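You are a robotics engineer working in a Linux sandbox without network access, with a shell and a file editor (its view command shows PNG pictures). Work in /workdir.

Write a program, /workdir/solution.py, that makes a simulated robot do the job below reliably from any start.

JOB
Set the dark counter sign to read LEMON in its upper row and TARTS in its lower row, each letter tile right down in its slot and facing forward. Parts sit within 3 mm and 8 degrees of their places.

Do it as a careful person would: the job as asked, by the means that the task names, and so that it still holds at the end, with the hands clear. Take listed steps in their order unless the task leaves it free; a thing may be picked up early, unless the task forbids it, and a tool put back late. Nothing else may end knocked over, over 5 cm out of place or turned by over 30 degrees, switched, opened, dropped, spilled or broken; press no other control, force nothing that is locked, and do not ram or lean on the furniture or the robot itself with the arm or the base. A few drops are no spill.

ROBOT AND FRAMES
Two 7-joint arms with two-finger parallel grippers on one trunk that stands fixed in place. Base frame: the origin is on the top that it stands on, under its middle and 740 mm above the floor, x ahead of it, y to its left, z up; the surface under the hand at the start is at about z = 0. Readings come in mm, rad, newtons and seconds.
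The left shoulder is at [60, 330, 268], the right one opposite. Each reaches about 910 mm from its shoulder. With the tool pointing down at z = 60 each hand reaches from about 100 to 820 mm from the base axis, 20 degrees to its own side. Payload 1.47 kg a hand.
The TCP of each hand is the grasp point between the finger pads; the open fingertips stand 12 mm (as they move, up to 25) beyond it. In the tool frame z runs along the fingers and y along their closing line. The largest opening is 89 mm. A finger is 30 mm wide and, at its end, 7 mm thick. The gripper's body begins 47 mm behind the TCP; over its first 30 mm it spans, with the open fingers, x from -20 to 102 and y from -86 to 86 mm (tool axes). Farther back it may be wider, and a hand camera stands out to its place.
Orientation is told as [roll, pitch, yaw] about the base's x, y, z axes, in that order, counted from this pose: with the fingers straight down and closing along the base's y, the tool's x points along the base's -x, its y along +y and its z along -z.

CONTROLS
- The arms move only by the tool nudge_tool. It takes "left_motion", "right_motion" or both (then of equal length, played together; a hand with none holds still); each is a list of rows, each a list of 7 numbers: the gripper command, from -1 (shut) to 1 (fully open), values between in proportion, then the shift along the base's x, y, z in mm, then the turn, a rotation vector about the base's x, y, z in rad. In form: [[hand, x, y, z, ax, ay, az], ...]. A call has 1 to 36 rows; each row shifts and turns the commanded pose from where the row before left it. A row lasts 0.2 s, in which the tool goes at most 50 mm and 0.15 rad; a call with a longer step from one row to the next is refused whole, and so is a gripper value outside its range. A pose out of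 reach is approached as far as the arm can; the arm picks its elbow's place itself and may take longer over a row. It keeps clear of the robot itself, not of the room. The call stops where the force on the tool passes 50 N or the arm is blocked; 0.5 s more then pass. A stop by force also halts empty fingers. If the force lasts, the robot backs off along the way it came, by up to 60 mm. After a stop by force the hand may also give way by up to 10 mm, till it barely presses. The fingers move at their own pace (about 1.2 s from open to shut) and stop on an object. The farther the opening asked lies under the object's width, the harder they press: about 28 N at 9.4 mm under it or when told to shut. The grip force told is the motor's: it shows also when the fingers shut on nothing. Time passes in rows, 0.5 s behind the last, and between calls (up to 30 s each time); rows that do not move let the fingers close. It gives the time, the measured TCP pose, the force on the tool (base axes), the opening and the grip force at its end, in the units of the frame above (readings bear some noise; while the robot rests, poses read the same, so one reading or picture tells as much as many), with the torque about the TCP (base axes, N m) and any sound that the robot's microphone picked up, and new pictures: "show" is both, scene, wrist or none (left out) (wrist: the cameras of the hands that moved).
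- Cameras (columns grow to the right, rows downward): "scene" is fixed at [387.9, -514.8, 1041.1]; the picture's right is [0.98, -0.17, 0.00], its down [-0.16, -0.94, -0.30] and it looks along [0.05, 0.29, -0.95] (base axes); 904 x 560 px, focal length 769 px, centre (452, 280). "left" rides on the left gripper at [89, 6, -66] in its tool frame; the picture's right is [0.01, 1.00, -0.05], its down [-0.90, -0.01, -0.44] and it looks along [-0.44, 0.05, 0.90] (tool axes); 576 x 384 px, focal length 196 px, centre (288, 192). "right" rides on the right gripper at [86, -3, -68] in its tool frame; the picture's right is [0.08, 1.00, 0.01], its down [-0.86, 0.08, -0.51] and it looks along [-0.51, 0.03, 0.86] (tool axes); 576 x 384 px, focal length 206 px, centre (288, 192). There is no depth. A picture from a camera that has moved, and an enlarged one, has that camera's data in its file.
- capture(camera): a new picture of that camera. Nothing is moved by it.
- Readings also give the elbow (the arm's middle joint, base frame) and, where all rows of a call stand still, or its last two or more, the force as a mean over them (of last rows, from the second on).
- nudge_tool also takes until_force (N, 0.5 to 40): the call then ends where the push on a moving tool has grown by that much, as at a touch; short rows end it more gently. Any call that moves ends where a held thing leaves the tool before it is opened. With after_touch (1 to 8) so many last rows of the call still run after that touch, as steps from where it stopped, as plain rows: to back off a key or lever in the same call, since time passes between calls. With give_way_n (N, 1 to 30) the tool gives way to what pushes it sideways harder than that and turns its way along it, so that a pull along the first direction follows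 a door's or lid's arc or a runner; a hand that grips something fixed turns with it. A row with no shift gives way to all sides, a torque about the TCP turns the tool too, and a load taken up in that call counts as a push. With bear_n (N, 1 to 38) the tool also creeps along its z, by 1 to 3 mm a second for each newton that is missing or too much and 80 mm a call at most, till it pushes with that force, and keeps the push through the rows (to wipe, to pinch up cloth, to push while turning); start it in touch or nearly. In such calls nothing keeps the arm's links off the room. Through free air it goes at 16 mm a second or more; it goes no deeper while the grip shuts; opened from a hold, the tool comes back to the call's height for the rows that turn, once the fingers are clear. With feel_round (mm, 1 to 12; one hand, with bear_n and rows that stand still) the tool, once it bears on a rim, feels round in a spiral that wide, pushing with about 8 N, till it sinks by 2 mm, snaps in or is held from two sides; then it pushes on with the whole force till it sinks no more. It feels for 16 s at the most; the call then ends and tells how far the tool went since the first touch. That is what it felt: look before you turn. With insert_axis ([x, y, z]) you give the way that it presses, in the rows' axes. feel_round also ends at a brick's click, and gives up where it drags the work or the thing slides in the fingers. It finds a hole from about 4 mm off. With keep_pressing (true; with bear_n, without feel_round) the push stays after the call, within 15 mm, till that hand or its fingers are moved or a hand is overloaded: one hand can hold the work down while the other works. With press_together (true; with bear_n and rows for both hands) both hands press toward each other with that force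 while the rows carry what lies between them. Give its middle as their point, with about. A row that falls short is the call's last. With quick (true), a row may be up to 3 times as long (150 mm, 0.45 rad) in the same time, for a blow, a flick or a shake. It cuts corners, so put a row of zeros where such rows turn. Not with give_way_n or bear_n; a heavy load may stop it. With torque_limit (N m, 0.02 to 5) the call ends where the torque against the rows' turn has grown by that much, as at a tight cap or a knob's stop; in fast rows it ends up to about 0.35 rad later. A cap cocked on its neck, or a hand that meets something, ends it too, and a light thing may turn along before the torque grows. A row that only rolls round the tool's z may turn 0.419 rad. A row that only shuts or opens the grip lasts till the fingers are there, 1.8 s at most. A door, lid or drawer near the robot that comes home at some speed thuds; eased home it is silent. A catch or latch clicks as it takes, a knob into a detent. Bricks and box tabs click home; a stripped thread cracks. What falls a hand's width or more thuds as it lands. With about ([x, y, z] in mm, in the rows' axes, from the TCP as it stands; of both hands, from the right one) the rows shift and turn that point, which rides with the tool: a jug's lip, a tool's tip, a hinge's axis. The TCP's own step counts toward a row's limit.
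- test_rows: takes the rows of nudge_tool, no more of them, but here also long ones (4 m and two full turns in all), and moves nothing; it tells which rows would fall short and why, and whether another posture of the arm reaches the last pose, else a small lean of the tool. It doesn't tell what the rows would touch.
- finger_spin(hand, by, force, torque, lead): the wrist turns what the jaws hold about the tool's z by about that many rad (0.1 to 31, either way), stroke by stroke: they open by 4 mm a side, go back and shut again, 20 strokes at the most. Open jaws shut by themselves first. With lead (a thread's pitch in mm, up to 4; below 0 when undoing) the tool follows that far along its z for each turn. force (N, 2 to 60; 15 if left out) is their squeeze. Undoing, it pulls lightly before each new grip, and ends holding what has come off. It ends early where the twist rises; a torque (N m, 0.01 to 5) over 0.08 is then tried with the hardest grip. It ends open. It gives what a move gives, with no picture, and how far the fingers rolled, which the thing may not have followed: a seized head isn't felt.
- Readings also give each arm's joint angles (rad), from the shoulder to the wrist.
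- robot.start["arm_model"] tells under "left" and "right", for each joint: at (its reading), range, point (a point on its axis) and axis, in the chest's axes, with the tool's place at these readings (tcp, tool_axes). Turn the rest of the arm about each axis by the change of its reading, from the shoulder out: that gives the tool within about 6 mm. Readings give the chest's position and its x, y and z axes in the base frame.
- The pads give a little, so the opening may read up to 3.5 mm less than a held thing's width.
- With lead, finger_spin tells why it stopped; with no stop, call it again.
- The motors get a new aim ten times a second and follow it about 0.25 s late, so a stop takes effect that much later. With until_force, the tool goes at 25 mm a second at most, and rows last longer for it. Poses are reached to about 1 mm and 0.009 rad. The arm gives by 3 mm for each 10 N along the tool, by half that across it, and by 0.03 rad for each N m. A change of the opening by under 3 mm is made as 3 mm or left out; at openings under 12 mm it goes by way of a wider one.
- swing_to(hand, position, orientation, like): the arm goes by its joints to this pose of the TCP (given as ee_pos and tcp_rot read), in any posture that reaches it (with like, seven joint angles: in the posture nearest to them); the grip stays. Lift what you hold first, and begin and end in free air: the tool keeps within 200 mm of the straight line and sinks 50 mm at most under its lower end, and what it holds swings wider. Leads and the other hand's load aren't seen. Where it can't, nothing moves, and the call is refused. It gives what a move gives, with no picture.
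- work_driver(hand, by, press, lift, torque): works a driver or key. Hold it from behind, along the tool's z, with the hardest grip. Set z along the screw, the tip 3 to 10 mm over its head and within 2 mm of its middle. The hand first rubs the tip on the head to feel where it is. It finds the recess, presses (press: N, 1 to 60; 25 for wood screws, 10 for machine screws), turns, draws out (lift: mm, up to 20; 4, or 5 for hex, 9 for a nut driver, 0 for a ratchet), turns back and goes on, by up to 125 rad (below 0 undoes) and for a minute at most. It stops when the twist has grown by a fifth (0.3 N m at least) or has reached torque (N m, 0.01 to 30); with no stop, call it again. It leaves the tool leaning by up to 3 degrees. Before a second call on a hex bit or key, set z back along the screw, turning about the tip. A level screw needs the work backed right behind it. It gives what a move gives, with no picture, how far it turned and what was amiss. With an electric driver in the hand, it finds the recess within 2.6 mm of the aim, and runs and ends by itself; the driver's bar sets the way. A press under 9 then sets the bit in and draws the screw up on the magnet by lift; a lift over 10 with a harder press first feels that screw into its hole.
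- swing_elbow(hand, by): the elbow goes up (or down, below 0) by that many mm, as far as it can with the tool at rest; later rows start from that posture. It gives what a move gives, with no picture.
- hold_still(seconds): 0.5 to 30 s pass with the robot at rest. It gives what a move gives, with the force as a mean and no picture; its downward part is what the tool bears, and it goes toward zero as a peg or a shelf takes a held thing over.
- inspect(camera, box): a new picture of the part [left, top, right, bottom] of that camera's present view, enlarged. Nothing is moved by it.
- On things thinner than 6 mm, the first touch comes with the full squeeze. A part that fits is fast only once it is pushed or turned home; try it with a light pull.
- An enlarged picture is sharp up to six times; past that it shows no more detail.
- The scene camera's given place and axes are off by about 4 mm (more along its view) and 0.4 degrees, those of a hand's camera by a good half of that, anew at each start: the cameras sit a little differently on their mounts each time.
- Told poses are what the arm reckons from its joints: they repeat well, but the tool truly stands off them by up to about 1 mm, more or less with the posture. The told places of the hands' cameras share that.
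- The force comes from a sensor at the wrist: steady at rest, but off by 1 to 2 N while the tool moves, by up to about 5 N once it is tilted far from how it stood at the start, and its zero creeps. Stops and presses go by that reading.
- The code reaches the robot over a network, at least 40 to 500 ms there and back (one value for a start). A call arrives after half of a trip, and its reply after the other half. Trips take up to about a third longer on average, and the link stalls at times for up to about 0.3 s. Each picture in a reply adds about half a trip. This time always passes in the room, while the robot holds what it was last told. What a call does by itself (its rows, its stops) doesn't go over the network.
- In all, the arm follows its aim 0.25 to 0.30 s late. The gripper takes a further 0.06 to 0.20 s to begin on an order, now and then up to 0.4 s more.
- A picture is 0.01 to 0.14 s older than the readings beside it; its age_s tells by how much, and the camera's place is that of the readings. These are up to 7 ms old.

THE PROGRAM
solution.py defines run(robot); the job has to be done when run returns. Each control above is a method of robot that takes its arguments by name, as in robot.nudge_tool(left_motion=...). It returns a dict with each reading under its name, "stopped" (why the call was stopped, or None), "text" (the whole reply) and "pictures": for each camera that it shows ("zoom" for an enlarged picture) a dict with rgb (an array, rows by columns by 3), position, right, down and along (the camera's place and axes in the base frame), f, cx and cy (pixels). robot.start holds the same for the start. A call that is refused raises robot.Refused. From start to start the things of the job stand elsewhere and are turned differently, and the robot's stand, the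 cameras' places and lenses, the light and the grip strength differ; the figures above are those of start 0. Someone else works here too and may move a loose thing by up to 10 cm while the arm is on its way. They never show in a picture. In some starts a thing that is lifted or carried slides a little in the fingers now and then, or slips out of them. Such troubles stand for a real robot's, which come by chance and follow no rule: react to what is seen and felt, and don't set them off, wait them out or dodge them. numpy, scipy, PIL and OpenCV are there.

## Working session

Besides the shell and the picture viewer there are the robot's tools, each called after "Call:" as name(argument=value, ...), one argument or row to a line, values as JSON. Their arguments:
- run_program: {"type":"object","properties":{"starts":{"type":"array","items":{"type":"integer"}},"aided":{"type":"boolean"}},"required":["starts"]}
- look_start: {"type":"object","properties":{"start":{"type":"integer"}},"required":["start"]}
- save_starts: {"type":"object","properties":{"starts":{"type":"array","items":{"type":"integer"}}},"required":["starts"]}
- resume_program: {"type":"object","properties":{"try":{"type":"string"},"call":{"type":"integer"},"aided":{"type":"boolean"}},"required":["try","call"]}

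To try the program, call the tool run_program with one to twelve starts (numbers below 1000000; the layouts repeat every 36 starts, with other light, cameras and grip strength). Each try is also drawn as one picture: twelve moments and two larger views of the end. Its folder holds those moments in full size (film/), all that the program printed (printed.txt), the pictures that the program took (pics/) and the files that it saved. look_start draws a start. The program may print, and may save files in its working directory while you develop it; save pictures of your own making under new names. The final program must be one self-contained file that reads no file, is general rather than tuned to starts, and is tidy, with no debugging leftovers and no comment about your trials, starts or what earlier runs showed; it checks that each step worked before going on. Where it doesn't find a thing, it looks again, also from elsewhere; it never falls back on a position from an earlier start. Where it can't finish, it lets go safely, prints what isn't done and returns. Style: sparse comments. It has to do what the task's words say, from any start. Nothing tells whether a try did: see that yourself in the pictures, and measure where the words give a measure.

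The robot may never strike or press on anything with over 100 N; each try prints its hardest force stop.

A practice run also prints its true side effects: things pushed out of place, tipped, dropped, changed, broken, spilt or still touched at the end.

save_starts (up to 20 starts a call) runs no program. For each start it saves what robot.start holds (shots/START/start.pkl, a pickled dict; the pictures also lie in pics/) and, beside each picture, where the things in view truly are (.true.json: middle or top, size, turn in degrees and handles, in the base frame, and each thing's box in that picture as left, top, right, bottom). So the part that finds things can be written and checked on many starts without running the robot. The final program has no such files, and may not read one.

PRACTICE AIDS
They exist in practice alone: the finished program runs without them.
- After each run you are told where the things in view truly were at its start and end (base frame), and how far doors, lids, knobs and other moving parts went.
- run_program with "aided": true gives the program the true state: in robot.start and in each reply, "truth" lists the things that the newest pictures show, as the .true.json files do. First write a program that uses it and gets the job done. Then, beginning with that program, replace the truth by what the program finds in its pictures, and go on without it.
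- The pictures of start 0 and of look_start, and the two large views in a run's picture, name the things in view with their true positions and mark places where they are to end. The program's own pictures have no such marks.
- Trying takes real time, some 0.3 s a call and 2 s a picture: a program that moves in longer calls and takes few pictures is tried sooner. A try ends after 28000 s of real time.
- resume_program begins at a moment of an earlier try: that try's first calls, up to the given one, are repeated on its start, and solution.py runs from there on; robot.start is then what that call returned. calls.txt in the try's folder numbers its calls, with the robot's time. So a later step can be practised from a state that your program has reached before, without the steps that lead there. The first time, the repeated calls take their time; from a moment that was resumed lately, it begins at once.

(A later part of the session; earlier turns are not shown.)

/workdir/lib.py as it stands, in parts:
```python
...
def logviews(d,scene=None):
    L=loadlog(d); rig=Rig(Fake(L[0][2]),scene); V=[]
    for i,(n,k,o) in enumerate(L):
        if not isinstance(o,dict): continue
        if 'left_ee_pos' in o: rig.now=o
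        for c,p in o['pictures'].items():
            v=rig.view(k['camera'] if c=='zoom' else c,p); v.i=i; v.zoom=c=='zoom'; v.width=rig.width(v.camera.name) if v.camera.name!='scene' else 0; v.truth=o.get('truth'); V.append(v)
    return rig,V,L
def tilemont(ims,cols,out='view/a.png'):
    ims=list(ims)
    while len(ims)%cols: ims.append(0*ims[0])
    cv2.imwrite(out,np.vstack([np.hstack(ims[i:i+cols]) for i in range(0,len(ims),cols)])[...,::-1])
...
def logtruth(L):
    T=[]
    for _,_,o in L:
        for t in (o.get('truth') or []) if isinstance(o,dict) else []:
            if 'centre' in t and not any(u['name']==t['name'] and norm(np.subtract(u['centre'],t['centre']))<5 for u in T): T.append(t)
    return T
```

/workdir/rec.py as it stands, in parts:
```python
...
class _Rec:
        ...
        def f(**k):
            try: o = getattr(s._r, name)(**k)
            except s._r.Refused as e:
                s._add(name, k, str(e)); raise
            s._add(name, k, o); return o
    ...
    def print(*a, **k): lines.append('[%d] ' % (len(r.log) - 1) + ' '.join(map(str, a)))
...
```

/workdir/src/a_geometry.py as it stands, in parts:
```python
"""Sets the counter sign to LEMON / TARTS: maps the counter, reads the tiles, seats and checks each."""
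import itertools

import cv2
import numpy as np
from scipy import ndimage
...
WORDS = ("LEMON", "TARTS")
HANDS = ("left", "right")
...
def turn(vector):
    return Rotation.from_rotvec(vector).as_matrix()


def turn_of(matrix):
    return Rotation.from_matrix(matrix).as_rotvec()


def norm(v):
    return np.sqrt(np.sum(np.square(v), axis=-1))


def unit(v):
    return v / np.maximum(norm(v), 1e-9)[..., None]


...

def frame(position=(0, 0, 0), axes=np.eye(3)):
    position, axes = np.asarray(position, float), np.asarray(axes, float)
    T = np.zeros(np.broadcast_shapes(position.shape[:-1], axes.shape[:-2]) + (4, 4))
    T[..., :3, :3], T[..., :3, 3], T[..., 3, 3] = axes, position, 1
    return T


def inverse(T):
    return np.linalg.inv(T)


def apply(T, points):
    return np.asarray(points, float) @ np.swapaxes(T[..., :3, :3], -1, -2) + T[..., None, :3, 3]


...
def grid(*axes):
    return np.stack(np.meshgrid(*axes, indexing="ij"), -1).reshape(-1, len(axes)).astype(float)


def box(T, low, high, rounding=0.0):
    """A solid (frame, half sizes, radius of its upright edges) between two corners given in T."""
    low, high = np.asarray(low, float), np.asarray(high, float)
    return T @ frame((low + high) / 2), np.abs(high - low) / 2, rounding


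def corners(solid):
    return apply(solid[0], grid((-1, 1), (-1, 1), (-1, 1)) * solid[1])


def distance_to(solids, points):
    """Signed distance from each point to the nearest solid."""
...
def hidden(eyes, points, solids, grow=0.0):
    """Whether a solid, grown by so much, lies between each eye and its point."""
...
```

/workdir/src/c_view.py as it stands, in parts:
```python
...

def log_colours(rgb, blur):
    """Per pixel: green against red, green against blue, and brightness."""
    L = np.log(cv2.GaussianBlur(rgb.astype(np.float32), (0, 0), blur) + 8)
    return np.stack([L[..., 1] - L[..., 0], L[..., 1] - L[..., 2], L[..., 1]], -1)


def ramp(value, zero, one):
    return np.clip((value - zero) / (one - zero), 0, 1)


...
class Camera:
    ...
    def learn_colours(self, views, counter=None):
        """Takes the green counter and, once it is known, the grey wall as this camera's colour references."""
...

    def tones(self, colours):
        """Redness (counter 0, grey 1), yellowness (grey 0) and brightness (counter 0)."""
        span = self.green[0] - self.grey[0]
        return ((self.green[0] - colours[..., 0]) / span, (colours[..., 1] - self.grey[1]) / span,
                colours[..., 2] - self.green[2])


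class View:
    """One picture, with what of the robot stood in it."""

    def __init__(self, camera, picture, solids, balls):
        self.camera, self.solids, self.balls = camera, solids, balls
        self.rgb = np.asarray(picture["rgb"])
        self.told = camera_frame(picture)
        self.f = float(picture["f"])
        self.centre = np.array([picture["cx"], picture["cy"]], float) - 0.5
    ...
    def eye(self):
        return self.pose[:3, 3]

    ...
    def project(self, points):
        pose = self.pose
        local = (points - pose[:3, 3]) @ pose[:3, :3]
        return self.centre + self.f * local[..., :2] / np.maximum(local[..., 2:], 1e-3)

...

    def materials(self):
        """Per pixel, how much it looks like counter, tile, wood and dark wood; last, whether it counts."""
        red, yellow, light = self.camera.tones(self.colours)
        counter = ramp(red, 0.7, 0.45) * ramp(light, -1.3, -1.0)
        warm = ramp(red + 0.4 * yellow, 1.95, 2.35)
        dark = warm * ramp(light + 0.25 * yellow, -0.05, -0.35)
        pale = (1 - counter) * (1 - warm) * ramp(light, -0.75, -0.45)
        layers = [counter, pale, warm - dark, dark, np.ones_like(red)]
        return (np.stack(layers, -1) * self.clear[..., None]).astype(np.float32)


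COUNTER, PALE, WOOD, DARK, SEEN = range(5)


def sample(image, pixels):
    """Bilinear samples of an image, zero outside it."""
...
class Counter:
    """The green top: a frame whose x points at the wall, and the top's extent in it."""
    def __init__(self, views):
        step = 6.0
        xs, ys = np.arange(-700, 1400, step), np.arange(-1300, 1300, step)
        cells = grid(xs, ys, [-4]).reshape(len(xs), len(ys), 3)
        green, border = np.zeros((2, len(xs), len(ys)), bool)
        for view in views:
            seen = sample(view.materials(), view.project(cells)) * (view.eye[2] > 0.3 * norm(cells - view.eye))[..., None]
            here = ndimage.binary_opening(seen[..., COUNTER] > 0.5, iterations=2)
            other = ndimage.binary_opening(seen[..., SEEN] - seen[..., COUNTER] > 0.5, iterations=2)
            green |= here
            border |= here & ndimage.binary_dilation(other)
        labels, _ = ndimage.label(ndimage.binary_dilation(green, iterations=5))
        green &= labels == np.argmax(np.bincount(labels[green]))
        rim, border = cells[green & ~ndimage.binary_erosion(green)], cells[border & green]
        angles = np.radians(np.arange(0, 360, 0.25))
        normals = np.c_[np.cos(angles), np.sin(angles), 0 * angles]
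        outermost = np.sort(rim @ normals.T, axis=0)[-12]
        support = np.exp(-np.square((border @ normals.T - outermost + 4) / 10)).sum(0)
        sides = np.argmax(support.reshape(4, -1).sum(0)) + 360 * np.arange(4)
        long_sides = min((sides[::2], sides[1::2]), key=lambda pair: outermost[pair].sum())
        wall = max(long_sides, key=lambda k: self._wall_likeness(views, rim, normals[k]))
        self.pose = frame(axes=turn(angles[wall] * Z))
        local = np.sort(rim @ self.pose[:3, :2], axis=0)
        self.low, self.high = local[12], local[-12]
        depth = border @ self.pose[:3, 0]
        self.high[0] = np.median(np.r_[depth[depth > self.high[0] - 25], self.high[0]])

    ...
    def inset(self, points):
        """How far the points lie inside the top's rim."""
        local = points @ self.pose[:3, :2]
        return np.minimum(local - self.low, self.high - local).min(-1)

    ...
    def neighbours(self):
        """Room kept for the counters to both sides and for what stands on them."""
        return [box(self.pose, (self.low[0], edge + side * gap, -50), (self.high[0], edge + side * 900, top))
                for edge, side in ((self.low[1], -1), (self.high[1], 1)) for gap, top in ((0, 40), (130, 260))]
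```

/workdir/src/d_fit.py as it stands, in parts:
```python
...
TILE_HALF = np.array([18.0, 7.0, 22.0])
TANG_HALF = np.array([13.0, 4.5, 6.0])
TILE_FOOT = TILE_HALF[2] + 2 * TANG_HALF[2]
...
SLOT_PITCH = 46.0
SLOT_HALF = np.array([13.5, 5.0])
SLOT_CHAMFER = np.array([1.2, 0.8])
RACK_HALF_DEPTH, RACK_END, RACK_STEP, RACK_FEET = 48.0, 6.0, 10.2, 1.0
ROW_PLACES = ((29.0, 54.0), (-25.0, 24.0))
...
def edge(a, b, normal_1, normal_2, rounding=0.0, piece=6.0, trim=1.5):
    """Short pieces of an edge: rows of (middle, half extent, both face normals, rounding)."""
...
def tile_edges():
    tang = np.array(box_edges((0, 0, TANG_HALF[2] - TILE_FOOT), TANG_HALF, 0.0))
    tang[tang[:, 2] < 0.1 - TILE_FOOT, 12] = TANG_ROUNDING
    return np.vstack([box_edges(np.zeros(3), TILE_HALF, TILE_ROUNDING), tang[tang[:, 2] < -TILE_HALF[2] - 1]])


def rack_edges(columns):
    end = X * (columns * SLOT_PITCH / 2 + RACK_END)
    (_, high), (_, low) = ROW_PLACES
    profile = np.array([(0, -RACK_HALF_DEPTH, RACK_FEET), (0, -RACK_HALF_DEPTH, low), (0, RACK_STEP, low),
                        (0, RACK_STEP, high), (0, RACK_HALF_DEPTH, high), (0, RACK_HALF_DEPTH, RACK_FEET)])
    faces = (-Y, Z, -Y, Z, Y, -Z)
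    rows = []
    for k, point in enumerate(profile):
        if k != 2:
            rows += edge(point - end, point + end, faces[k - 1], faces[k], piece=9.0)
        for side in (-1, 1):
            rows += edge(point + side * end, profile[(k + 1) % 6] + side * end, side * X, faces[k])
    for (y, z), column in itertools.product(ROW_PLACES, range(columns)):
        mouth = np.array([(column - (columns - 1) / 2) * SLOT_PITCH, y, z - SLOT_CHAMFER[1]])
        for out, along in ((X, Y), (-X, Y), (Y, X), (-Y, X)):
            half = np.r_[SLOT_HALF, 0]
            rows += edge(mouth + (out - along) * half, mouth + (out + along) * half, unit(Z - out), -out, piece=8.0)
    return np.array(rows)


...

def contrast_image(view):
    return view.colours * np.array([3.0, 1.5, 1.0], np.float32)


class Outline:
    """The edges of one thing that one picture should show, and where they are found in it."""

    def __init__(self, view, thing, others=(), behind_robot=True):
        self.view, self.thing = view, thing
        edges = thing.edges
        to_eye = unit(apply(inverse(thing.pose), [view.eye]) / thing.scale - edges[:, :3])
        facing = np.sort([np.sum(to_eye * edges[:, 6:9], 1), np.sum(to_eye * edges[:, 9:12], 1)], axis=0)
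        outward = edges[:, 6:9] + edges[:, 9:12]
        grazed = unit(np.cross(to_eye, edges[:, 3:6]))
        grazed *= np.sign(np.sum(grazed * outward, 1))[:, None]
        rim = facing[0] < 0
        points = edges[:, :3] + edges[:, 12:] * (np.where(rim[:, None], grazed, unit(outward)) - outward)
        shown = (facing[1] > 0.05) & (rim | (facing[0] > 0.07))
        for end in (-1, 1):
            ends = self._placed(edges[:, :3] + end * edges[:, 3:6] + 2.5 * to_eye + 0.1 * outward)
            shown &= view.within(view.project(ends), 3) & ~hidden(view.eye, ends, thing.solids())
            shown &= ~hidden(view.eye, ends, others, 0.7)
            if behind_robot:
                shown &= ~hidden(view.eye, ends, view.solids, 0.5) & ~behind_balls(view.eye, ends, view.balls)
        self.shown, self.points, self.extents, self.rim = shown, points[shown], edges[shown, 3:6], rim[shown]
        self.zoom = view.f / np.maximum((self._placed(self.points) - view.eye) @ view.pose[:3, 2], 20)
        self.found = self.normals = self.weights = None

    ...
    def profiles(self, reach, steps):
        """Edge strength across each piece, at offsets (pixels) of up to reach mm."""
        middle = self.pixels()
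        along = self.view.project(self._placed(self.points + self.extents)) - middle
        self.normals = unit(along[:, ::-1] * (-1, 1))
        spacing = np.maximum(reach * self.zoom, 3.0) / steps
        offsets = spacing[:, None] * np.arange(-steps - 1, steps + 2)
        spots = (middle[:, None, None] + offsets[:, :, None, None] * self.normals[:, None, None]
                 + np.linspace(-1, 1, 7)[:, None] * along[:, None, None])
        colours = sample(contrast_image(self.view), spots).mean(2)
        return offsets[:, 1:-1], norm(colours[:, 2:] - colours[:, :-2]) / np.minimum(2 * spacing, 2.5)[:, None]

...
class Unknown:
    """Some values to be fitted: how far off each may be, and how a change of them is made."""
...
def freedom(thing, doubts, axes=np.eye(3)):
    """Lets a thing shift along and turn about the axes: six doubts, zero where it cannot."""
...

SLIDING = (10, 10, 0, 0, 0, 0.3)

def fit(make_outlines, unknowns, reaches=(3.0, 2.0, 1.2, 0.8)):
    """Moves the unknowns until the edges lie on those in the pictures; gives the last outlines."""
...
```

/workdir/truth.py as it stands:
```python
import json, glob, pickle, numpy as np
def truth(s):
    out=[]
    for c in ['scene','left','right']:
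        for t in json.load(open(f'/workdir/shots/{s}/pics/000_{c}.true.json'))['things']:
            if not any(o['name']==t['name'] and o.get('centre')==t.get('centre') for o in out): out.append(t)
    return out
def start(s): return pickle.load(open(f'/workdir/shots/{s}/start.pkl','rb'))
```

View /workdir/view/a.png

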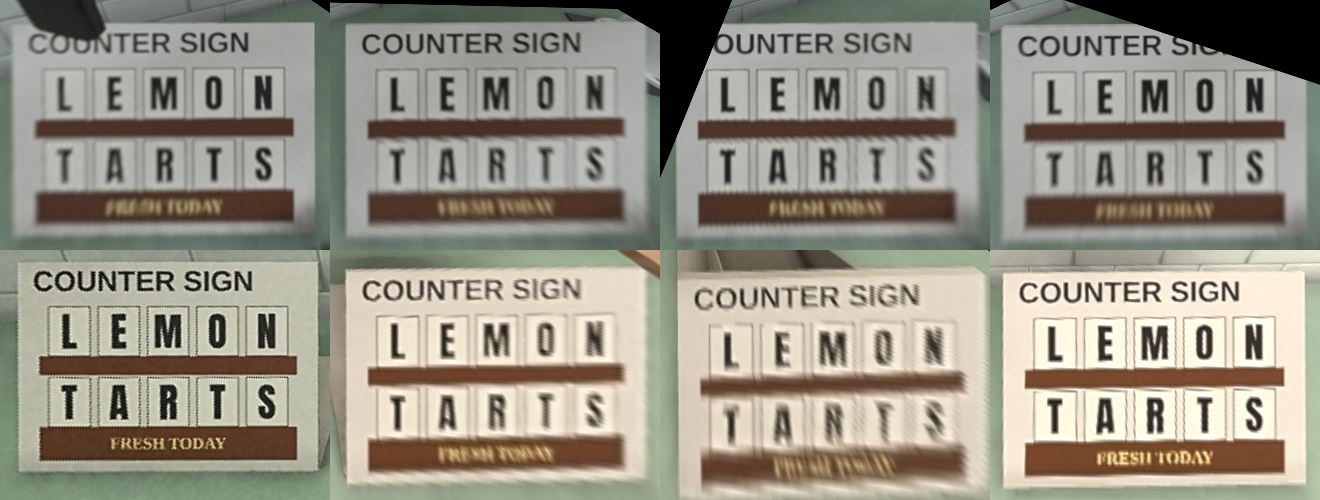

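```bash
cd /workdir && python - <<'E'
s=open('src/a_geometry.py').read()
s=s.replace("import itertools\n","import itertools\nfrom collections import namedtuple\nfrom functools import cached_property\n")
s=s.replace('''def frame(position''','''def angle_between(a, b):
    return float(norm(turn_of(a[:3, :3] @ b[:3, :3].T)))


def frame(position''')
open('src/a_geometry.py','w').write(s)

s=open('src/c_view.py').read()
a=s.index("    def materials(self):"); b=s.index("COUNTER, PALE")
s=s[:a]+'''    @cached_property
    def materials(self):
        return self.camera.materials(self)

    @cached_property
    def contrasts(self):
        return self.colours * np.array([3.0, 1.5, 1.0], np.float32)

    def worth(self, points, solids=()):
        """How well the points are seen: from near, from above and with nothing in the way."""
        rays = self.eye - points
        seen = sample(self.materials[..., SEEN], self.project(points)) * ~hidden(self.eye, points, solids)
        return seen * np.minimum(1, 450 / norm(rays)) ** 3 * ramp(unit(rays)[..., 2], 0.25, 0.7)


'''+s[b:]
a=s.index("    def tones(self"); b=s.index("class View")
s=s[:a]+'''    def materials(self, view):
        """Per pixel, how much it looks like counter, tile, wood and dark wood; last, whether it counts."""
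        span = self.green[0] - self.grey[0]
        red = (self.green[0] - view.colours[..., 0]) / span
        yellow = (view.colours[..., 1] - self.grey[1]) / span
        light = view.colours[..., 2] - self.green[2]
        counter = ramp(red, 0.7, 0.45) * ramp(light, -1.3, -1.0)
        warm = ramp(red + 0.4 * yellow, 1.95, 2.35)
        dark = warm * ramp(light + 0.25 * yellow, -0.05, -0.35)
        pale = (1 - counter) * (1 - warm) * ramp(light, -0.75, -0.45)
        layers = [counter, pale, warm - dark, dark, np.ones_like(red)]
        return (np.stack(layers, -1) * view.clear[..., None]).astype(np.float32)


'''+s[b:]
s=s.replace("COUNTER, PALE, WOOD, DARK, SEEN = range(5)\n\n\n","")
s=s.replace("def log_colours","COUNTER, PALE, WOOD, DARK, SEEN = range(5)\n\n\ndef log_colours")
s=s.replace("            seen = sample(view.materials(), view.project(cells)) * (view.eye[2] > 0.3 * norm(cells - view.eye))[..., None]",
"            steep = view.eye[2] > 0.3 * norm(cells - view.eye)\n            seen = sample(view.camera.materials(view), view.project(cells)) * steep[..., None]")
open('src/c_view.py','w').write(s)

s=open('src/d_fit.py').read()
a=s.index("def contrast_image"); b=s.index("class Outline")
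s=s[:a]+s[b:]
s=s.replace("contrast_image(self.view)","self.view.contrasts")
s=s.replace("self.shown, self.points, self.extents, self.rim = shown, points","self.points, self.extents, self.rim = points")
s=s.replace("SLOT_CHAMFER = np.array([1.2, 0.8])","SLOT_CHAMFER = 0.8").replace("SLOT_CHAMFER[1]","SLOT_CHAMFER")
open('src/d_fit.py','w').write(s)
E
cat > src/e_things.py <<'E'


# ---------------------------------------------------------------- the things on the counter

FLIP = frame(axes=turn(np.pi * Z))
# Turn and height of a tile's middle as it stands, lies on a face, lies on a side and stands on its head.
RESTS = ((np.eye(3), TILE_FOOT), (turn(-np.pi / 2 * X), TILE_HALF[1]), (turn(np.pi / 2 * Y), TILE_HALF[0]),
         (turn(np.pi * Y), TILE_HALF[2]))


def probes(points, counter=0.0, pale=0.0, wood=0.0, dark=0.0):
    """Points of a thing, with what each material seen there says for it."""
    return np.c_[points, np.tile([counter, pale, wood, dark], (len(points), 1)) / len(points)]


def ring(x, y, z):
    return np.vstack([grid(np.linspace(-x, x, 12), (-y, y), [z]), grid((-x, x), np.linspace(-y, y, 10), [z])])


class Tile:
    """Frame: the middle of the pale body, x to the reader's right, y to the back, z up from the tang."""
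    edges = tile_edges()

    def __init__(self, pose, scale, seat=None):
        self.pose, self.scale, self.seat = pose, scale, seat
        self.letter, self.back_known = None, False
        self.views, self.looks = [], 0

    def solids(self):
        half, tang = TILE_HALF * self.scale, TANG_HALF * self.scale
        return [box(self.pose, -half, half), box(self.pose @ frame(-Z * (half[2] + tang[2])), -tang, tang)]

    def bounds(self, margin):
        half = TILE_HALF * self.scale + margin
        return corners(box(self.pose, -half - 2 * TANG_HALF[2] * Z, half))

    def lies_level(self):
        return np.abs(self.pose[2, :3]).max() > 0.9999

    def same_place(self, pose):
        turned = min(angle_between(self.pose, pose), angle_between(self.pose @ FLIP, pose))
        return norm(self.pose[:3, 3] - pose[:3, 3]) < 4 and turned < 0.2


class Rack:
    """The sign or a letter block. Frame: the middle of its foot, x to the reader's right, y to the back."""

    def __init__(self, scale, columns):
        self.pose, self.scale, self.columns = frame(), scale, columns
        self.edges = rack_edges(columns)
        self.end = columns * SLOT_PITCH / 2 + RACK_END

    def solids(self):
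        (_, high), (_, low) = ROW_PLACES
        return [box(self.pose, *self.scale * np.array([(-self.end, front, 0), (self.end, RACK_HALF_DEPTH, top)]))
                for front, top in ((-RACK_HALF_DEPTH, low), (RACK_STEP, high))]

    def bounds(self, margin):
        return np.vstack([corners((T, half + margin, 0)) for T, half, _ in self.solids()])

    def seats(self):
        return [Seat(self, row, column) for row in range(2) for column in range(self.columns)]

    def probes(self):
        across = np.linspace(8 - self.end, self.end - 8, 12)
        tops = np.vstack([grid(across, (-41, -8, 4), [23]), grid(across, (16, 41), [53])])
        colour = dict(dark=1, wood=-0.3) if self.columns == len(WORDS[0]) else dict(wood=1, dark=-0.1)
        return np.vstack([probes(tops, counter=-1, pale=0.3, **colour),
                          probes(ring(self.end + 12, RACK_HALF_DEPTH + 9, 11), counter=0.4)])


class Seat(namedtuple("Seat", "rack row column")):
    @property
    def pose(self):
        """Of a tile that sits right down in this slot and faces forward."""
        y, z = ROW_PLACES[self.row]
        x = (self.column - (self.rack.columns - 1) / 2) * SLOT_PITCH
        return self.rack.pose @ frame(self.rack.scale * np.array([x, y, z + TILE_HALF[2]]))


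class Card:
    """The printed card: a board with two dark bars that leans back over a flat foot."""
    BOARD = frame((0, -74, 0), turn(-np.pi / 6 * X))
    PRINT = ((150, 0, 213), (128, 12, 43), (128, 99, 115))

    def __init__(self):
        self.pose, self.scale, rows = frame(), 1.0, []
        front = -self.BOARD[:3, 1]
        for x, low, high in self.PRINT:
            points = apply(self.BOARD, [(-x, 0, low), (x, 0, low), (x, 0, high), (-x, 0, high)])
            rows += [e for k in range(4) for e in edge(points[k - 1], points[k], front, front, piece=15)]
        foot = np.array([(-150, -74, 1), (-150, 74, 1), (150, 74, 1), (150, -74, 1)])
        self.edges = np.array(rows + [e for a, b in zip(foot, foot[1:]) for e in edge(a, b, Z, Z, piece=15)])

    def solids(self):
        board = self.pose @ frame(self.scale * self.BOARD[:3, 3], self.BOARD[:3, :3])
        parts = ((board, (-150, 0, 0), (150, 4, 216)), (self.pose, (-150, -74, -5), (150, 74, 1)),
                 (board, (-105, 0, 0), (105, 125, 205)))
        return [box(T, *self.scale * np.array([low, high])) for T, low, high in parts]

    def probes(self):
        across = np.linspace(-112, 112, 9)
        bars, paper = (apply(self.BOARD, grid(across, [0], heights)) for heights in ((20, 36, 107), (55, 90, 130, 180)))
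        return np.vstack([probes(bars, counter=-0.3, wood=0.5, dark=0.5), probes(paper, counter=-0.5, pale=0.5),
                          probes(grid(np.linspace(-130, 130, 9), (-60, 0, 60), [1]), counter=-1),
                          probes(ring(170, 90, 11), counter=0.4)])
E
cat > src/g_scene.py <<'E'


# ---------------------------------------------------------------- finding the things

CELL = 4.0
TALL = 205.0


def evidence(views, points, solids=()):
    """Shares of the materials on the sight lines through the points; one good sight of the counter counts fully."""
    total = sum(sample(v.materials, v.project(points)) * v.worth(points, solids)[:, None] for v in views)
    seen = total[:, SEEN] + 0.003
    return np.c_[ramp(total[:, COUNTER] / np.minimum(seen, 1.5), 0.1, 0.6), total[:, PALE:SEEN] / seen[:, None]]


def best_views(views, points, solids, count):
    worth = [v.worth(points, solids).mean() for v in views]
    return [views[k] for k in np.argsort(worth)[::-1][:count] if worth[k] > 0.1 * max(worth)]


def skin(centre, half, spacing):
    """Points spread over a box's faces, and the area (along the normal) that each stands for."""
    counts = np.maximum(np.rint(2 * half / spacing), 1)
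    points, areas = [], []
    for k in range(3):
        part = grid(*[(-1, 1) if i == k else (2 * np.arange(n) + 1) / n - 1 for i, n in enumerate(counts)])
        points.append(centre + part * half)
        areas.append(np.tile(np.eye(3)[k] * 4 * half.prod() / half[k] / len(part), (len(part), 1)))
    return np.vstack(points), np.vstack(areas)


class Silhouettes:
    """Rates poses of a tile near a point by how they cover what is pale there and is not yet explained."""
    PARTS = (skin(np.zeros(3), TILE_HALF, 7.0), skin((TANG_HALF[2] - TILE_FOOT) * Z, TANG_HALF, 7.0))
    OFFSETS = np.linspace(-66, 66, 67)

    def __init__(self, views, point, scene, pale_solids):
        self.point, self.scene, self.patches = point, scene, []
        for view in views:
            sight = frame(view.eye, Rotation.align_vectors([point - view.eye], [Z])[0].as_matrix())
            reach = norm(point - view.eye)
            spots = apply(sight, grid(self.OFFSETS, self.OFFSETS, [reach])[:, [1, 0, 2]])
            drop = (view.eye[2] - scene.level) / np.maximum(view.eye[2] - spots[:, 2:], 1)
            beyond = view.eye + (spots - view.eye) * drop
            counter, pale, wood, dark, seen = sample(view.materials, view.project(spots)).T
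            explained = hidden(view.eye, beyond, pale_solids, 1.5) | (scene.counter.inset(beyond) < 0)
            on_wood = hidden(view.eye, beyond, [s for rack in scene.racks() for s in rack.solids()], 1.5)
            rest = seen - counter - pale - wood - dark
            body = (pale + 0.3 * rest) * ~explained - counter - 0.8 * (wood + dark)
            tang = (wood + dark + 0.3 * pale) * ~explained * ~on_wood - counter - 0.5 * pale
            gains = np.c_[body, tang] * ~hidden(view.eye, spots + 25 * unit(view.eye - spots), scene.solids())[:, None]
            self.patches.append((sight, reach, gains.astype(np.float32).T.reshape(2, len(self.OFFSETS), -1)))

    def rate(self, poses):
        gained, covered = 0, 0
        for sight, reach, gains in self.patches:
            local = inverse(sight) @ poses
            for (points, areas), gain in zip(self.PARTS, gains):
                spots = apply(local, points * self.scene.scale)
                pixels = (reach * spots[..., :2] / spots[..., 2:] - self.OFFSETS[0]) / np.diff(self.OFFSETS)[0]
                shown = np.abs(local[:, 2, :3] @ areas.T)
                gained, covered = gained + np.sum(shown * sample(gain, pixels), 1), covered + shown.sum(1)
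        return gained, gained / covered

    def climb(self, poses, free, random):
        for size in np.geomspace(1, 0.08, 8):
            best = poses[np.argsort(-self.rate(poses)[0])[:10]]
            steps = random.normal(size=(12, len(best), 6)) * free * size * (5, 5, 5, 0.3, 0.3, 0.3)
            turns = turn(steps[..., 3:].reshape(-1, 3)).reshape(12, -1, 3, 3)
            poses = np.vstack([best, *frame(best[:, :3, 3] + steps[..., :3], turns @ best[:, :3, :3])])
        gained, share = self.rate(poses)
        return gained.max(), share[gained.argmax()], poses[gained.argmax()]

    def guesses(self, random):
        """The best pose for each way of resting, and the best pose of any kind: (gain, share, pose), best first."""
        found = []
        yaws = turn(np.outer(np.linspace(0, 2 * np.pi, 240), Z))
        for axes, height in RESTS:
            places = self.point + random.normal(0, 6, (len(yaws), 3))
            places[:, 2] = self.scene.level + height * self.scene.scale
            found.append(self.climb(frame(places, yaws @ axes), np.array([1, 1, 0, 0, 0, 1]), random))
        if max(found, key=lambda f: f[0])[1] < 0.7:
            turns = Rotation.from_quat(random.normal(size=(900, 4))).as_matrix()
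            gain, share, pose = self.climb(frame(self.point + random.normal(0, 4, (900, 3)), turns), 1, random)
            found.append((0.85 * gain, share, pose))
        return sorted(found, key=lambda f: -f[0])


class Scene:
    def __init__(self):
        self.level, self.scale = -5.0, 0.97
        self.counter = self.sign = self.card = None
        self.blocks, self.tiles, self.clutter, self.views = [], [], [], []
        self.random = np.random.default_rng(0)

    def racks(self):
        return [rack for rack in (self.sign, *self.blocks) if rack]

    def solids(self, *but):
        return [s for thing in (self.card, *self.racks(), *self.tiles) if thing and thing not in but
                for s in thing.solids()]

    def tall_solids(self):
        return (self.card.solids() if self.card else []) + self.clutter + self.counter.neighbours()

    def obstacles(self, *but):
        return self.solids(self.card, *but) + self.tall_solids()

    def tile_in(self, seat):
        return next((tile for tile in self.tiles if tile.seat == seat), None)

    def refit(self, thing, views, unknowns, reaches):
        """Fits the thing to the views; gives the share of its edges that were found, and how many were in sight."""
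        others = self.solids(thing)
        outlines = fit(lambda: [Outline(view, thing, others) for view in views], unknowns, reaches)
        count = sum(len(o.points) for o in outlines)
        return sum(o.match() * len(o.points) for o in outlines) / max(count, 1), count

    def cells(self):
        """A grid over the counter, and where in it the counter was not seen."""
        xs, ys = (np.arange(low, high, CELL) for low, high in zip(self.counter.low, self.counter.high))
        cells = apply(self.counter.pose, grid(xs, ys, [self.level]))
        taken = evidence(self.views, cells + 10 * Z)[:, COUNTER] < 0.6
        return cells.reshape(len(xs), len(ys), 3), taken.reshape(len(xs), len(ys))

    def find_stands(self, body):
        """Finds the card, the sign and the blocks."""
        self.sign, self.card, self.blocks, self.tiles = None, None, [], []
        cells, taken = self.cells()
        near, layers = ndimage.binary_dilation(taken, iterations=6), {}

        def layer(height):
            if height not in layers:
                layers[height] = np.tile(np.float32([1, 0, 0, 0]), taken.shape + (1,))
                layers[height][near] = evidence(self.views, cells[near] + height * Z)
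            return layers[height]

        def find(thing):
            vacant = distance_to(self.solids() + body, cells) > 0
            spots = np.argwhere((ndimage.distance_transform_edt(taken & vacant) > 22 / CELL)[::2, ::2]) * 2
            yaws = turn(np.outer(np.radians(np.arange(0, 360, 4)), Z))
            scores = np.zeros((len(yaws), len(spots)))
            for probe in thing.probes():
                shifts = np.rint((yaws @ probe[:3])[:, :2] * thing.scale / CELL).astype(int)
                at = np.clip(spots + shifts[:, None], 0, np.array(taken.shape) - 1)
                said = layer(round(probe[2] * thing.scale)) @ probe[3:]
                scores += np.where(vacant, said, np.minimum(said, 0))[at[..., 0], at[..., 1]]
            if not scores.size or scores.max() < 0.6:
                return None
            yaw, spot = np.unravel_index(scores.argmax(), scores.shape)
            thing.score = scores.max()
            return self._settle(thing, frame(cells[tuple(spots[spot])], self.counter.pose[:3, :3] @ yaws[yaw]))

        self.card = find(Card())
        self.sign = find(Rack(self.scale, len(WORDS[0])))
        while len(self.blocks) < 4 and (block := find(Rack(self.scale, 4))):
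            self.blocks.append(block)

    def _settle(self, thing, rough):
        tops = rough[:3, 3] + grid((-60, 0, 60), (-60, 0, 60), [60])
        views, results, scale = best_views(self.views, tops, self.solids(), 5), [], thing.scale
        for pose in (rough, rough @ FLIP):
            thing.pose, thing.scale = pose, scale
            unknowns = [freedom(thing, SLIDING)] + [resizing([thing], 0.08)] * isinstance(thing, Card)
            match, _ = self.refit(thing, views, unknowns, (14, 10, 7, 5, 3, 2))
            results.append((match, thing.pose, thing.scale))
        match, thing.pose, thing.scale = max(results, key=lambda r: r[0])
        thing.matches = [r[0] for r in results]
        return thing if match > 0.3 else None

    def pale_solids(self, body):
        return self.solids(*self.racks()) + body

    def find_tiles(self, body):
        self.tiles = []
        crest = self.scale * grid(np.linspace(-12, 12, 5), [0], (17, 20))
        for seat in (seat for rack in self.racks() for seat in rack.seats()):
            free, pale, wood, dark = evidence(self.views, apply(seat.pose, crest), self.solids(*self.tiles)).mean(0)
            if pale > 2 * (wood + dark) and free < 0.7:
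                self.tiles.append(Tile(seat.pose, self.scale, seat))
        cells, taken = self.cells()
        near = ndimage.binary_dilation(taken, iterations=4) & (self.counter.inset(cells) > 15)
        points = cells[near][:, None] + np.arange(5, 115, 6)[:, None] * Z
        free, pale, wood, dark = evidence(self.views, points.reshape(-1, 3)).T
        filled = np.zeros(taken.shape + points.shape[1:2], np.float32)
        filled[near] = ((1 - free) * ramp(pale - 2 * (wood + dark), 0.3, 0.6)).reshape(len(points), -1)
        filled[near] *= distance_to(self.solids() + body, points) > 5
        for _ in range(25):
            bulk = ndimage.gaussian_filter(filled, (2, 2, 1.3), mode="constant")[near]
            if bulk.max() < 0.15:
                break
            point = points[np.unravel_index(bulk.argmax(), bulk.shape)]
            tile = self.tile_at(point, best_views(self.views, point[None] + 15 * Z, self.solids(), 6), body)
            if tile:
                self.tiles.append(tile)
            filled[near] *= (norm(points - point) > 22) & (distance_to(tile.solids() if tile else [], points) > 6)

    def tile_at(self, point, views, body):
        """The loose tile that the views show near the point, if any."""
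        if len(views) < 2:
            return None
        guesses = Silhouettes(views, point, self, self.pale_solids(body)).guesses(self.random)
        rated = []
        for gain, share, pose in guesses:
            tile = Tile(pose, self.scale)
            if share > 0.3 and gain > 0.7 * guesses[0][0]:
                doubts = SLIDING if tile.lies_level() else (5, 5, 5, 0.2, 0.2, 0.2)
                match, _ = self.refit(tile, views, [freedom(tile, doubts)], (3, 2, 1.2))
                if distance_to(self.solids(), tile.bounds(-4)).min() > 0:
                    rated.append((match + share, tile))
        merit, tile = max(rated, key=lambda r: r[0], default=(0, None))
        DEBUG.append((point, [(round(g), round(s, 2)) for g, s, _ in guesses], [round(r[0], 2) for r in rated]))
        return tile if merit > 1.0 else None

    def find_clutter(self, body):
        """Whatever is large and unknown, or was not seen, counts as tall."""
        cells, taken = self.cells()
        taken &= (distance_to(self.solids(), cells + Z) > 8) & (distance_to(body, cells) > 30)
        depth = CELL * ndimage.distance_transform_edt(np.pad(ndimage.binary_closing(taken, iterations=2), 1))[1:-1, 1:-1]
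        self.clutter = []
        while depth.max() > 28:
            radius, middle = depth.max() + 20, cells[np.unravel_index(depth.argmax(), depth.shape)]
            self.clutter.append(box(frame(middle), (-radius, -radius, 0), (radius, radius, TALL), radius))
            depth[norm(cells - middle) + depth < radius + 8] = 0


DEBUG = []
E
python - <<'E'
s=open('/workdir/src/d_fit.py').read()
s=s.replace('''SLIDING = (10''','''def resizing(things, doubt):
    def change(values):
        for thing in things:
            thing.scale += values[0]

    return Unknown([doubt], change)


def mounting(camera):
    def change(values):
        camera.error = camera.error + values

    unknown = Unknown((2.5, 2.5, 4.5, 0.004, 0.004, 0.004), change)
    unknown.total += camera.error
    return unknown


def wobble(view):
    """The arm's own error at the place where one picture was taken."""
    def change(values):
        view.told = frame(view.told[:3, 3] + values[:3], turn(values[3:]) @ view.told[:3, :3])

    return Unknown((0.4, 0.4, 0.4, 5e-4, 5e-4, 5e-4), change)


SLIDING = (10''')
open('/workdir/src/d_fit.py','w').write(s)
E
cat > t_scene.py <<'E'
exec(open('lib.py').read())
import sys,time
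ERR={21:([.86,.05,2.22,-.15,-.1,.02],[.09,.68,-4,.02,-.06,.24]),25:([-.63,.12,-.2,.05,-.3,0],[2.18,2.19,-2.9,.06,0,.07]),9:([2.38,-3.27,5.95,.03,0,.08],[.67,2.27,4.69,.19,-.17,-.06])}
ims=[]
def yaw(T): return np.degrees(np.arctan2(T[1,0],T[0,0]))
for s in (21,25,9):
    sc=Scene(); rig,V,L=logviews(f'runs/006_start{s}',sc); T=logtruth(L); W=[v for v in V if not v.zoom]
    for c in rig.cameras.values(): c.learn_colours([v for v in W if v.camera is c])
    sc.counter=Counter(W)
    for c in rig.cameras.values(): c.learn_colours([v for v in W if v.camera is c],sc.counter)
    sc.views=[v for v in W if v.camera.name!='scene']; t0=time.time()
    sc.find_stands(rig.body()); t1=time.time()
    for th in (sc.card,sc.sign,*sc.blocks):
        if not th: print('missing'); continue
        t=min([t for t in T if 'tile' not in t['name']],key=lambda t:norm(th.pose[:2,3]-t['centre'][:2]))
        print(t['name'],th.pose[:2,3]-t['centre'][:2],round((yaw(th.pose)-t['yaw']+180)%360-180,1),round(th.scale,3),t['size'][0],round(th.score,2),np.round(th.matches,2))
    t=[t for t in T if t['name']=='counter sign'][0]; sc.level=t['foot_top_z'][0]; sc.scale=t['size'][0]/242
    for h,e in zip(HANDS,ERR[s]): rig.cameras[h].error=np.array(e)/[1,1,1,57,57,57]
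    sc.find_stands(rig.body()); t1=time.time()
    DEBUG.clear(); sc.find_tiles(rig.body()); t2=time.time(); sc.find_clutter(rig.body())
    for d in DEBUG: print('  ',d[0],np.array(d[1])[:3].ravel(),d[2])
    out=[]
    for th in sc.tiles:
        c=apply(th.pose,[-6*sc.scale*Z])[0]; t=min(T,key=lambda t:norm(c-t['centre'])); out.append('%s%s %.1f'%(t['name'][7],'' if th.seat else '*',norm(c-t['centre'])))
    print(len(sc.tiles),out,[(c[0][:2,3].round().tolist(),round(c[2])) for c in sc.clutter],'time %.1f %.1f'%((t1-t0)/2,t2-t1))
    cells,taken=sc.cells(); e=evidence(sc.views,cells.reshape(-1,3)+10*Z).reshape(*taken.shape,4)
    im=((e[...,1:]*(1-e[...,:1]))@np.array([(255,255,255),(230,160,40),(150,30,30)])+e[...,:1]*(0,90,0)).clip(0,255).astype('u1')
    ims.append(cv2.resize(im,(672,430)))
tilemont(ims,2)
E
python t_scene.py
```

```text
sign card [8.78 5.65] 0.6 1.018 325.0 1.23 [0.47 0.38]
counter sign [ 1.66 -2.19] 0.8 0.97 233.0 1.32 [0.73 0.41]
letter block [ 0.29 -1.  ] -0.3 0.97 189.0 1.26 [0.66 0.43]
letter block [ 1.52 -0.51] 0.4 0.97 189.0 1.18 [0.62 0.35]
   [ 301.19 -221.07   84.  ] [2226.      0.77 2020.      0.69 1994.      0.68] [np.float64(1.1), np.float64(0.88), np.float64(0.92), np.float64(0.78)]
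   [ 309.73 -234.6    42.  ] [769.     0.18 516.     0.17 435.     0.15] []
   [ 275.38 -232.63   60.  ] [1183.      0.29 1112.      0.35  821.      0.13] [np.float64(0.62)]
   [ 267.2  -204.68   90.  ] [2832.      0.47 2554.      0.52 2360.      0.39] [np.float64(0.68), np.float64(0.73), np.float64(0.62), np.float64(0.67)]
   [ 262.77 -160.18   24.  ] [3385.      0.64 3195.      0.54 3093.      0.59] [np.float64(0.97), np.float64(0.77), np.float64(0.88), np.float64(0.89), np.float64(0.53)]
   [945.84 436.34  72.  ] [-108.     -0.04 -184.     -0.04 -218.     -0.03] []
   [ 321.65 -246.     90.  ] [621.     0.14 575.     0.18 417.     0.13] []
   [903.15 504.    66.  ] [-50.    -0.02 -79.    -0.01 -86.    -0.02] []
   [965.05 405.9   48.  ] [-167.     -0.04 -237.     -0.04 -385.     -0.07] []
   [1140.07  128.5    36.  ] [115.     0.04 100.     0.06 -12.    -0.  ] []
   [967.18 402.51  90.  ] [144.     0.03 105.     0.02  60.     0.01] []
   [1009.87  334.85   66.  ] [ -46.     -0.02 -118.     -0.02 -187.     -0.04] []
   [924.49 470.17  48.  ] [-132.     -0.05 -188.     -0.04 -271.     -0.07] []
   [924.49 470.17  90.  ] [239.     0.07 148.     0.03 120.     0.03] []
11 ['r 1.5', 'p 1.5', 'a 1.1', 'u 1.1', 'o 1.4', 'c 1.3', 'n 1.2', 'h 1.1', 'm 1.6', 'e 1.5', 'a* 162.4'] [([1024.0, 117.0], 57), ([993.0, 107.0], 56)] time 4.3 8.6
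sign card [-0.95  0.98] 0.5 1.021 303.0 1.29 [0.67 0.4 ]
counter sign [ 1.85 -3.89] -0.0 0.97 226.0 1.33 [0.54 0.4 ]
letter block [-0.71 -0.8 ] 0.3 0.97 183.0 1.29 [0.46 0.38]
letter block [-1.03 -0.67] 0.4 0.97 183.0 1.29 [0.47 0.37]
letter block [-1.55  2.23] 0.1 0.97 183.0 1.21 [0.51 0.49]
   [440.09 340.17  28.  ] [0. 0. 0. 0. 0. 0.] []
   [136.38 353.43  94.  ] [190.     0.04  66.     0.01   0.     0.  ] []
   [ 955.29 -423.03   94.  ] [  -1.     -0.    -14.     -0.   -182.     -0.08] []
   [-301.21 -131.94   76.  ] [34.    0.01 20.    0.01  0.    0.  ] []
   [444.61 351.99  64.  ] [0. 0. 0. 0. 0. 0.] []
   [-307.14 -267.81   82.  ] [149.     0.04  18.     0.     0.     0.  ] []
   [-292.3   163.95   82.  ] [146.     0.04 114.     0.03  15.     0.01] []
   [1023.53  314.7   100.  ] [  17.      0.     10.      0.   -202.     -0.08] []
   [539.23 -48.52  16.  ] [9845.      0.79 6093.      0.69 4424.      0.5 ] [np.float64(1.71)]
   [-287.06  283.84   82.  ] [127.     0.04 122.     0.03  63.     0.02] []
   [-308.89 -307.77   64.  ] [492.     0.22 468.     0.13 433.     0.11] []
   [-290.55  203.91   70.  ] [115.     0.03  88.     0.02  75.     0.04] []
   [-288.98  239.88   94.  ] [101.     0.02  66.     0.02  35.     0.01] []
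   [430.52 304.56  22.  ] [0. 0. 0. 0. 0. 0.] []
13 ['a 1.6', 'p 1.7', 'o 2.0', 'u 1.1', 'r 1.8', 'c 2.4', 'm 2.3', 'h 2.2', 'e 2.1', 'u 437.0', 't 348.7', 't 365.0', 't* 1.2'] [([-86.0, 395.0], 54)] time 4.4 8.4
sign card [ 9.15 -0.43] -0.2 1.008 305.0 1.12 [0.51 0.32]
counter sign [-2.19 -0.29] 0.4 0.97 230.0 1.2 [0.51 0.44]
letter block [-0.67 -1.88] 0.2 0.97 187.0 1.2 [0.41 0.3 ]
letter block [-1.27 -0.64] 0.6 0.97 187.0 1.06 [0.52 0.47]
sign card [ 421.44 -171.07] 88.1 0.97 305.0 0.74 [0.4 0.4]
lid [-13.15 163.27] 124.7 0.97 93.0 0.65 [0.32 0.33]
   [542.41 -52.47  21.  ] [0. 0. 0. 0. 0. 0.] []
   [  94.78 -405.71   75.  ] [677.     0.12 479.     0.09 198.     0.04] []
   [561.08 -15.11  15.  ] [  0.    -0.   -37.    -0.01 -68.    -0.01] []
   [ -33.41 -285.12   93.  ] [166.     0.04  87.     0.03  33.     0.02] []
   [  92.04 -408.63   39.  ] [605.     0.15 531.     0.14 512.     0.16] []
   [539.32 -44.07  57.  ] [41.    0.01  0.    0.    0.    0.  ] []
   [ -7.05 519.33  57.  ] [0. 0. 0. 0. 0. 0.] []
   [-360.78  149.15   33.  ] [295.     0.14  46.     0.01  19.     0.  ] []
   [ 470.53 -385.75   27.  ] [5549.      0.69 4784.      0.59 4760.      0.66] [np.float64(1.63), np.float64(1.16), np.float64(1.62)]
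   [-239.92 -101.84   33.  ] [128.     0.04  58.     0.02  52.     0.02] []
   [ 90.52 196.89   9.  ] [10352.       0.82  5773.       0.7   4298.       0.52] [np.float64(1.68)]
   [ 117.06 -393.72   93.  ] [175.     0.03  80.     0.01  73.     0.02] []
19 ['m 1.6', 'p 1.6', 'e 2.3', 'u 2.2', 'a 1.6', 'c 1.6', 'o 1.7', 'h 1.8', 'r 1.0', 'r 436.3', 'r 429.9', 'r 427.9', 'r 430.3', 'r 481.7', 'r 483.9', 't 179.1', 't 222.1', 't* 0.9', 'l* 1.0'] [([138.0, 597.0], 57), ([142.0, 561.0], 49)] time 4.3 8.9
```

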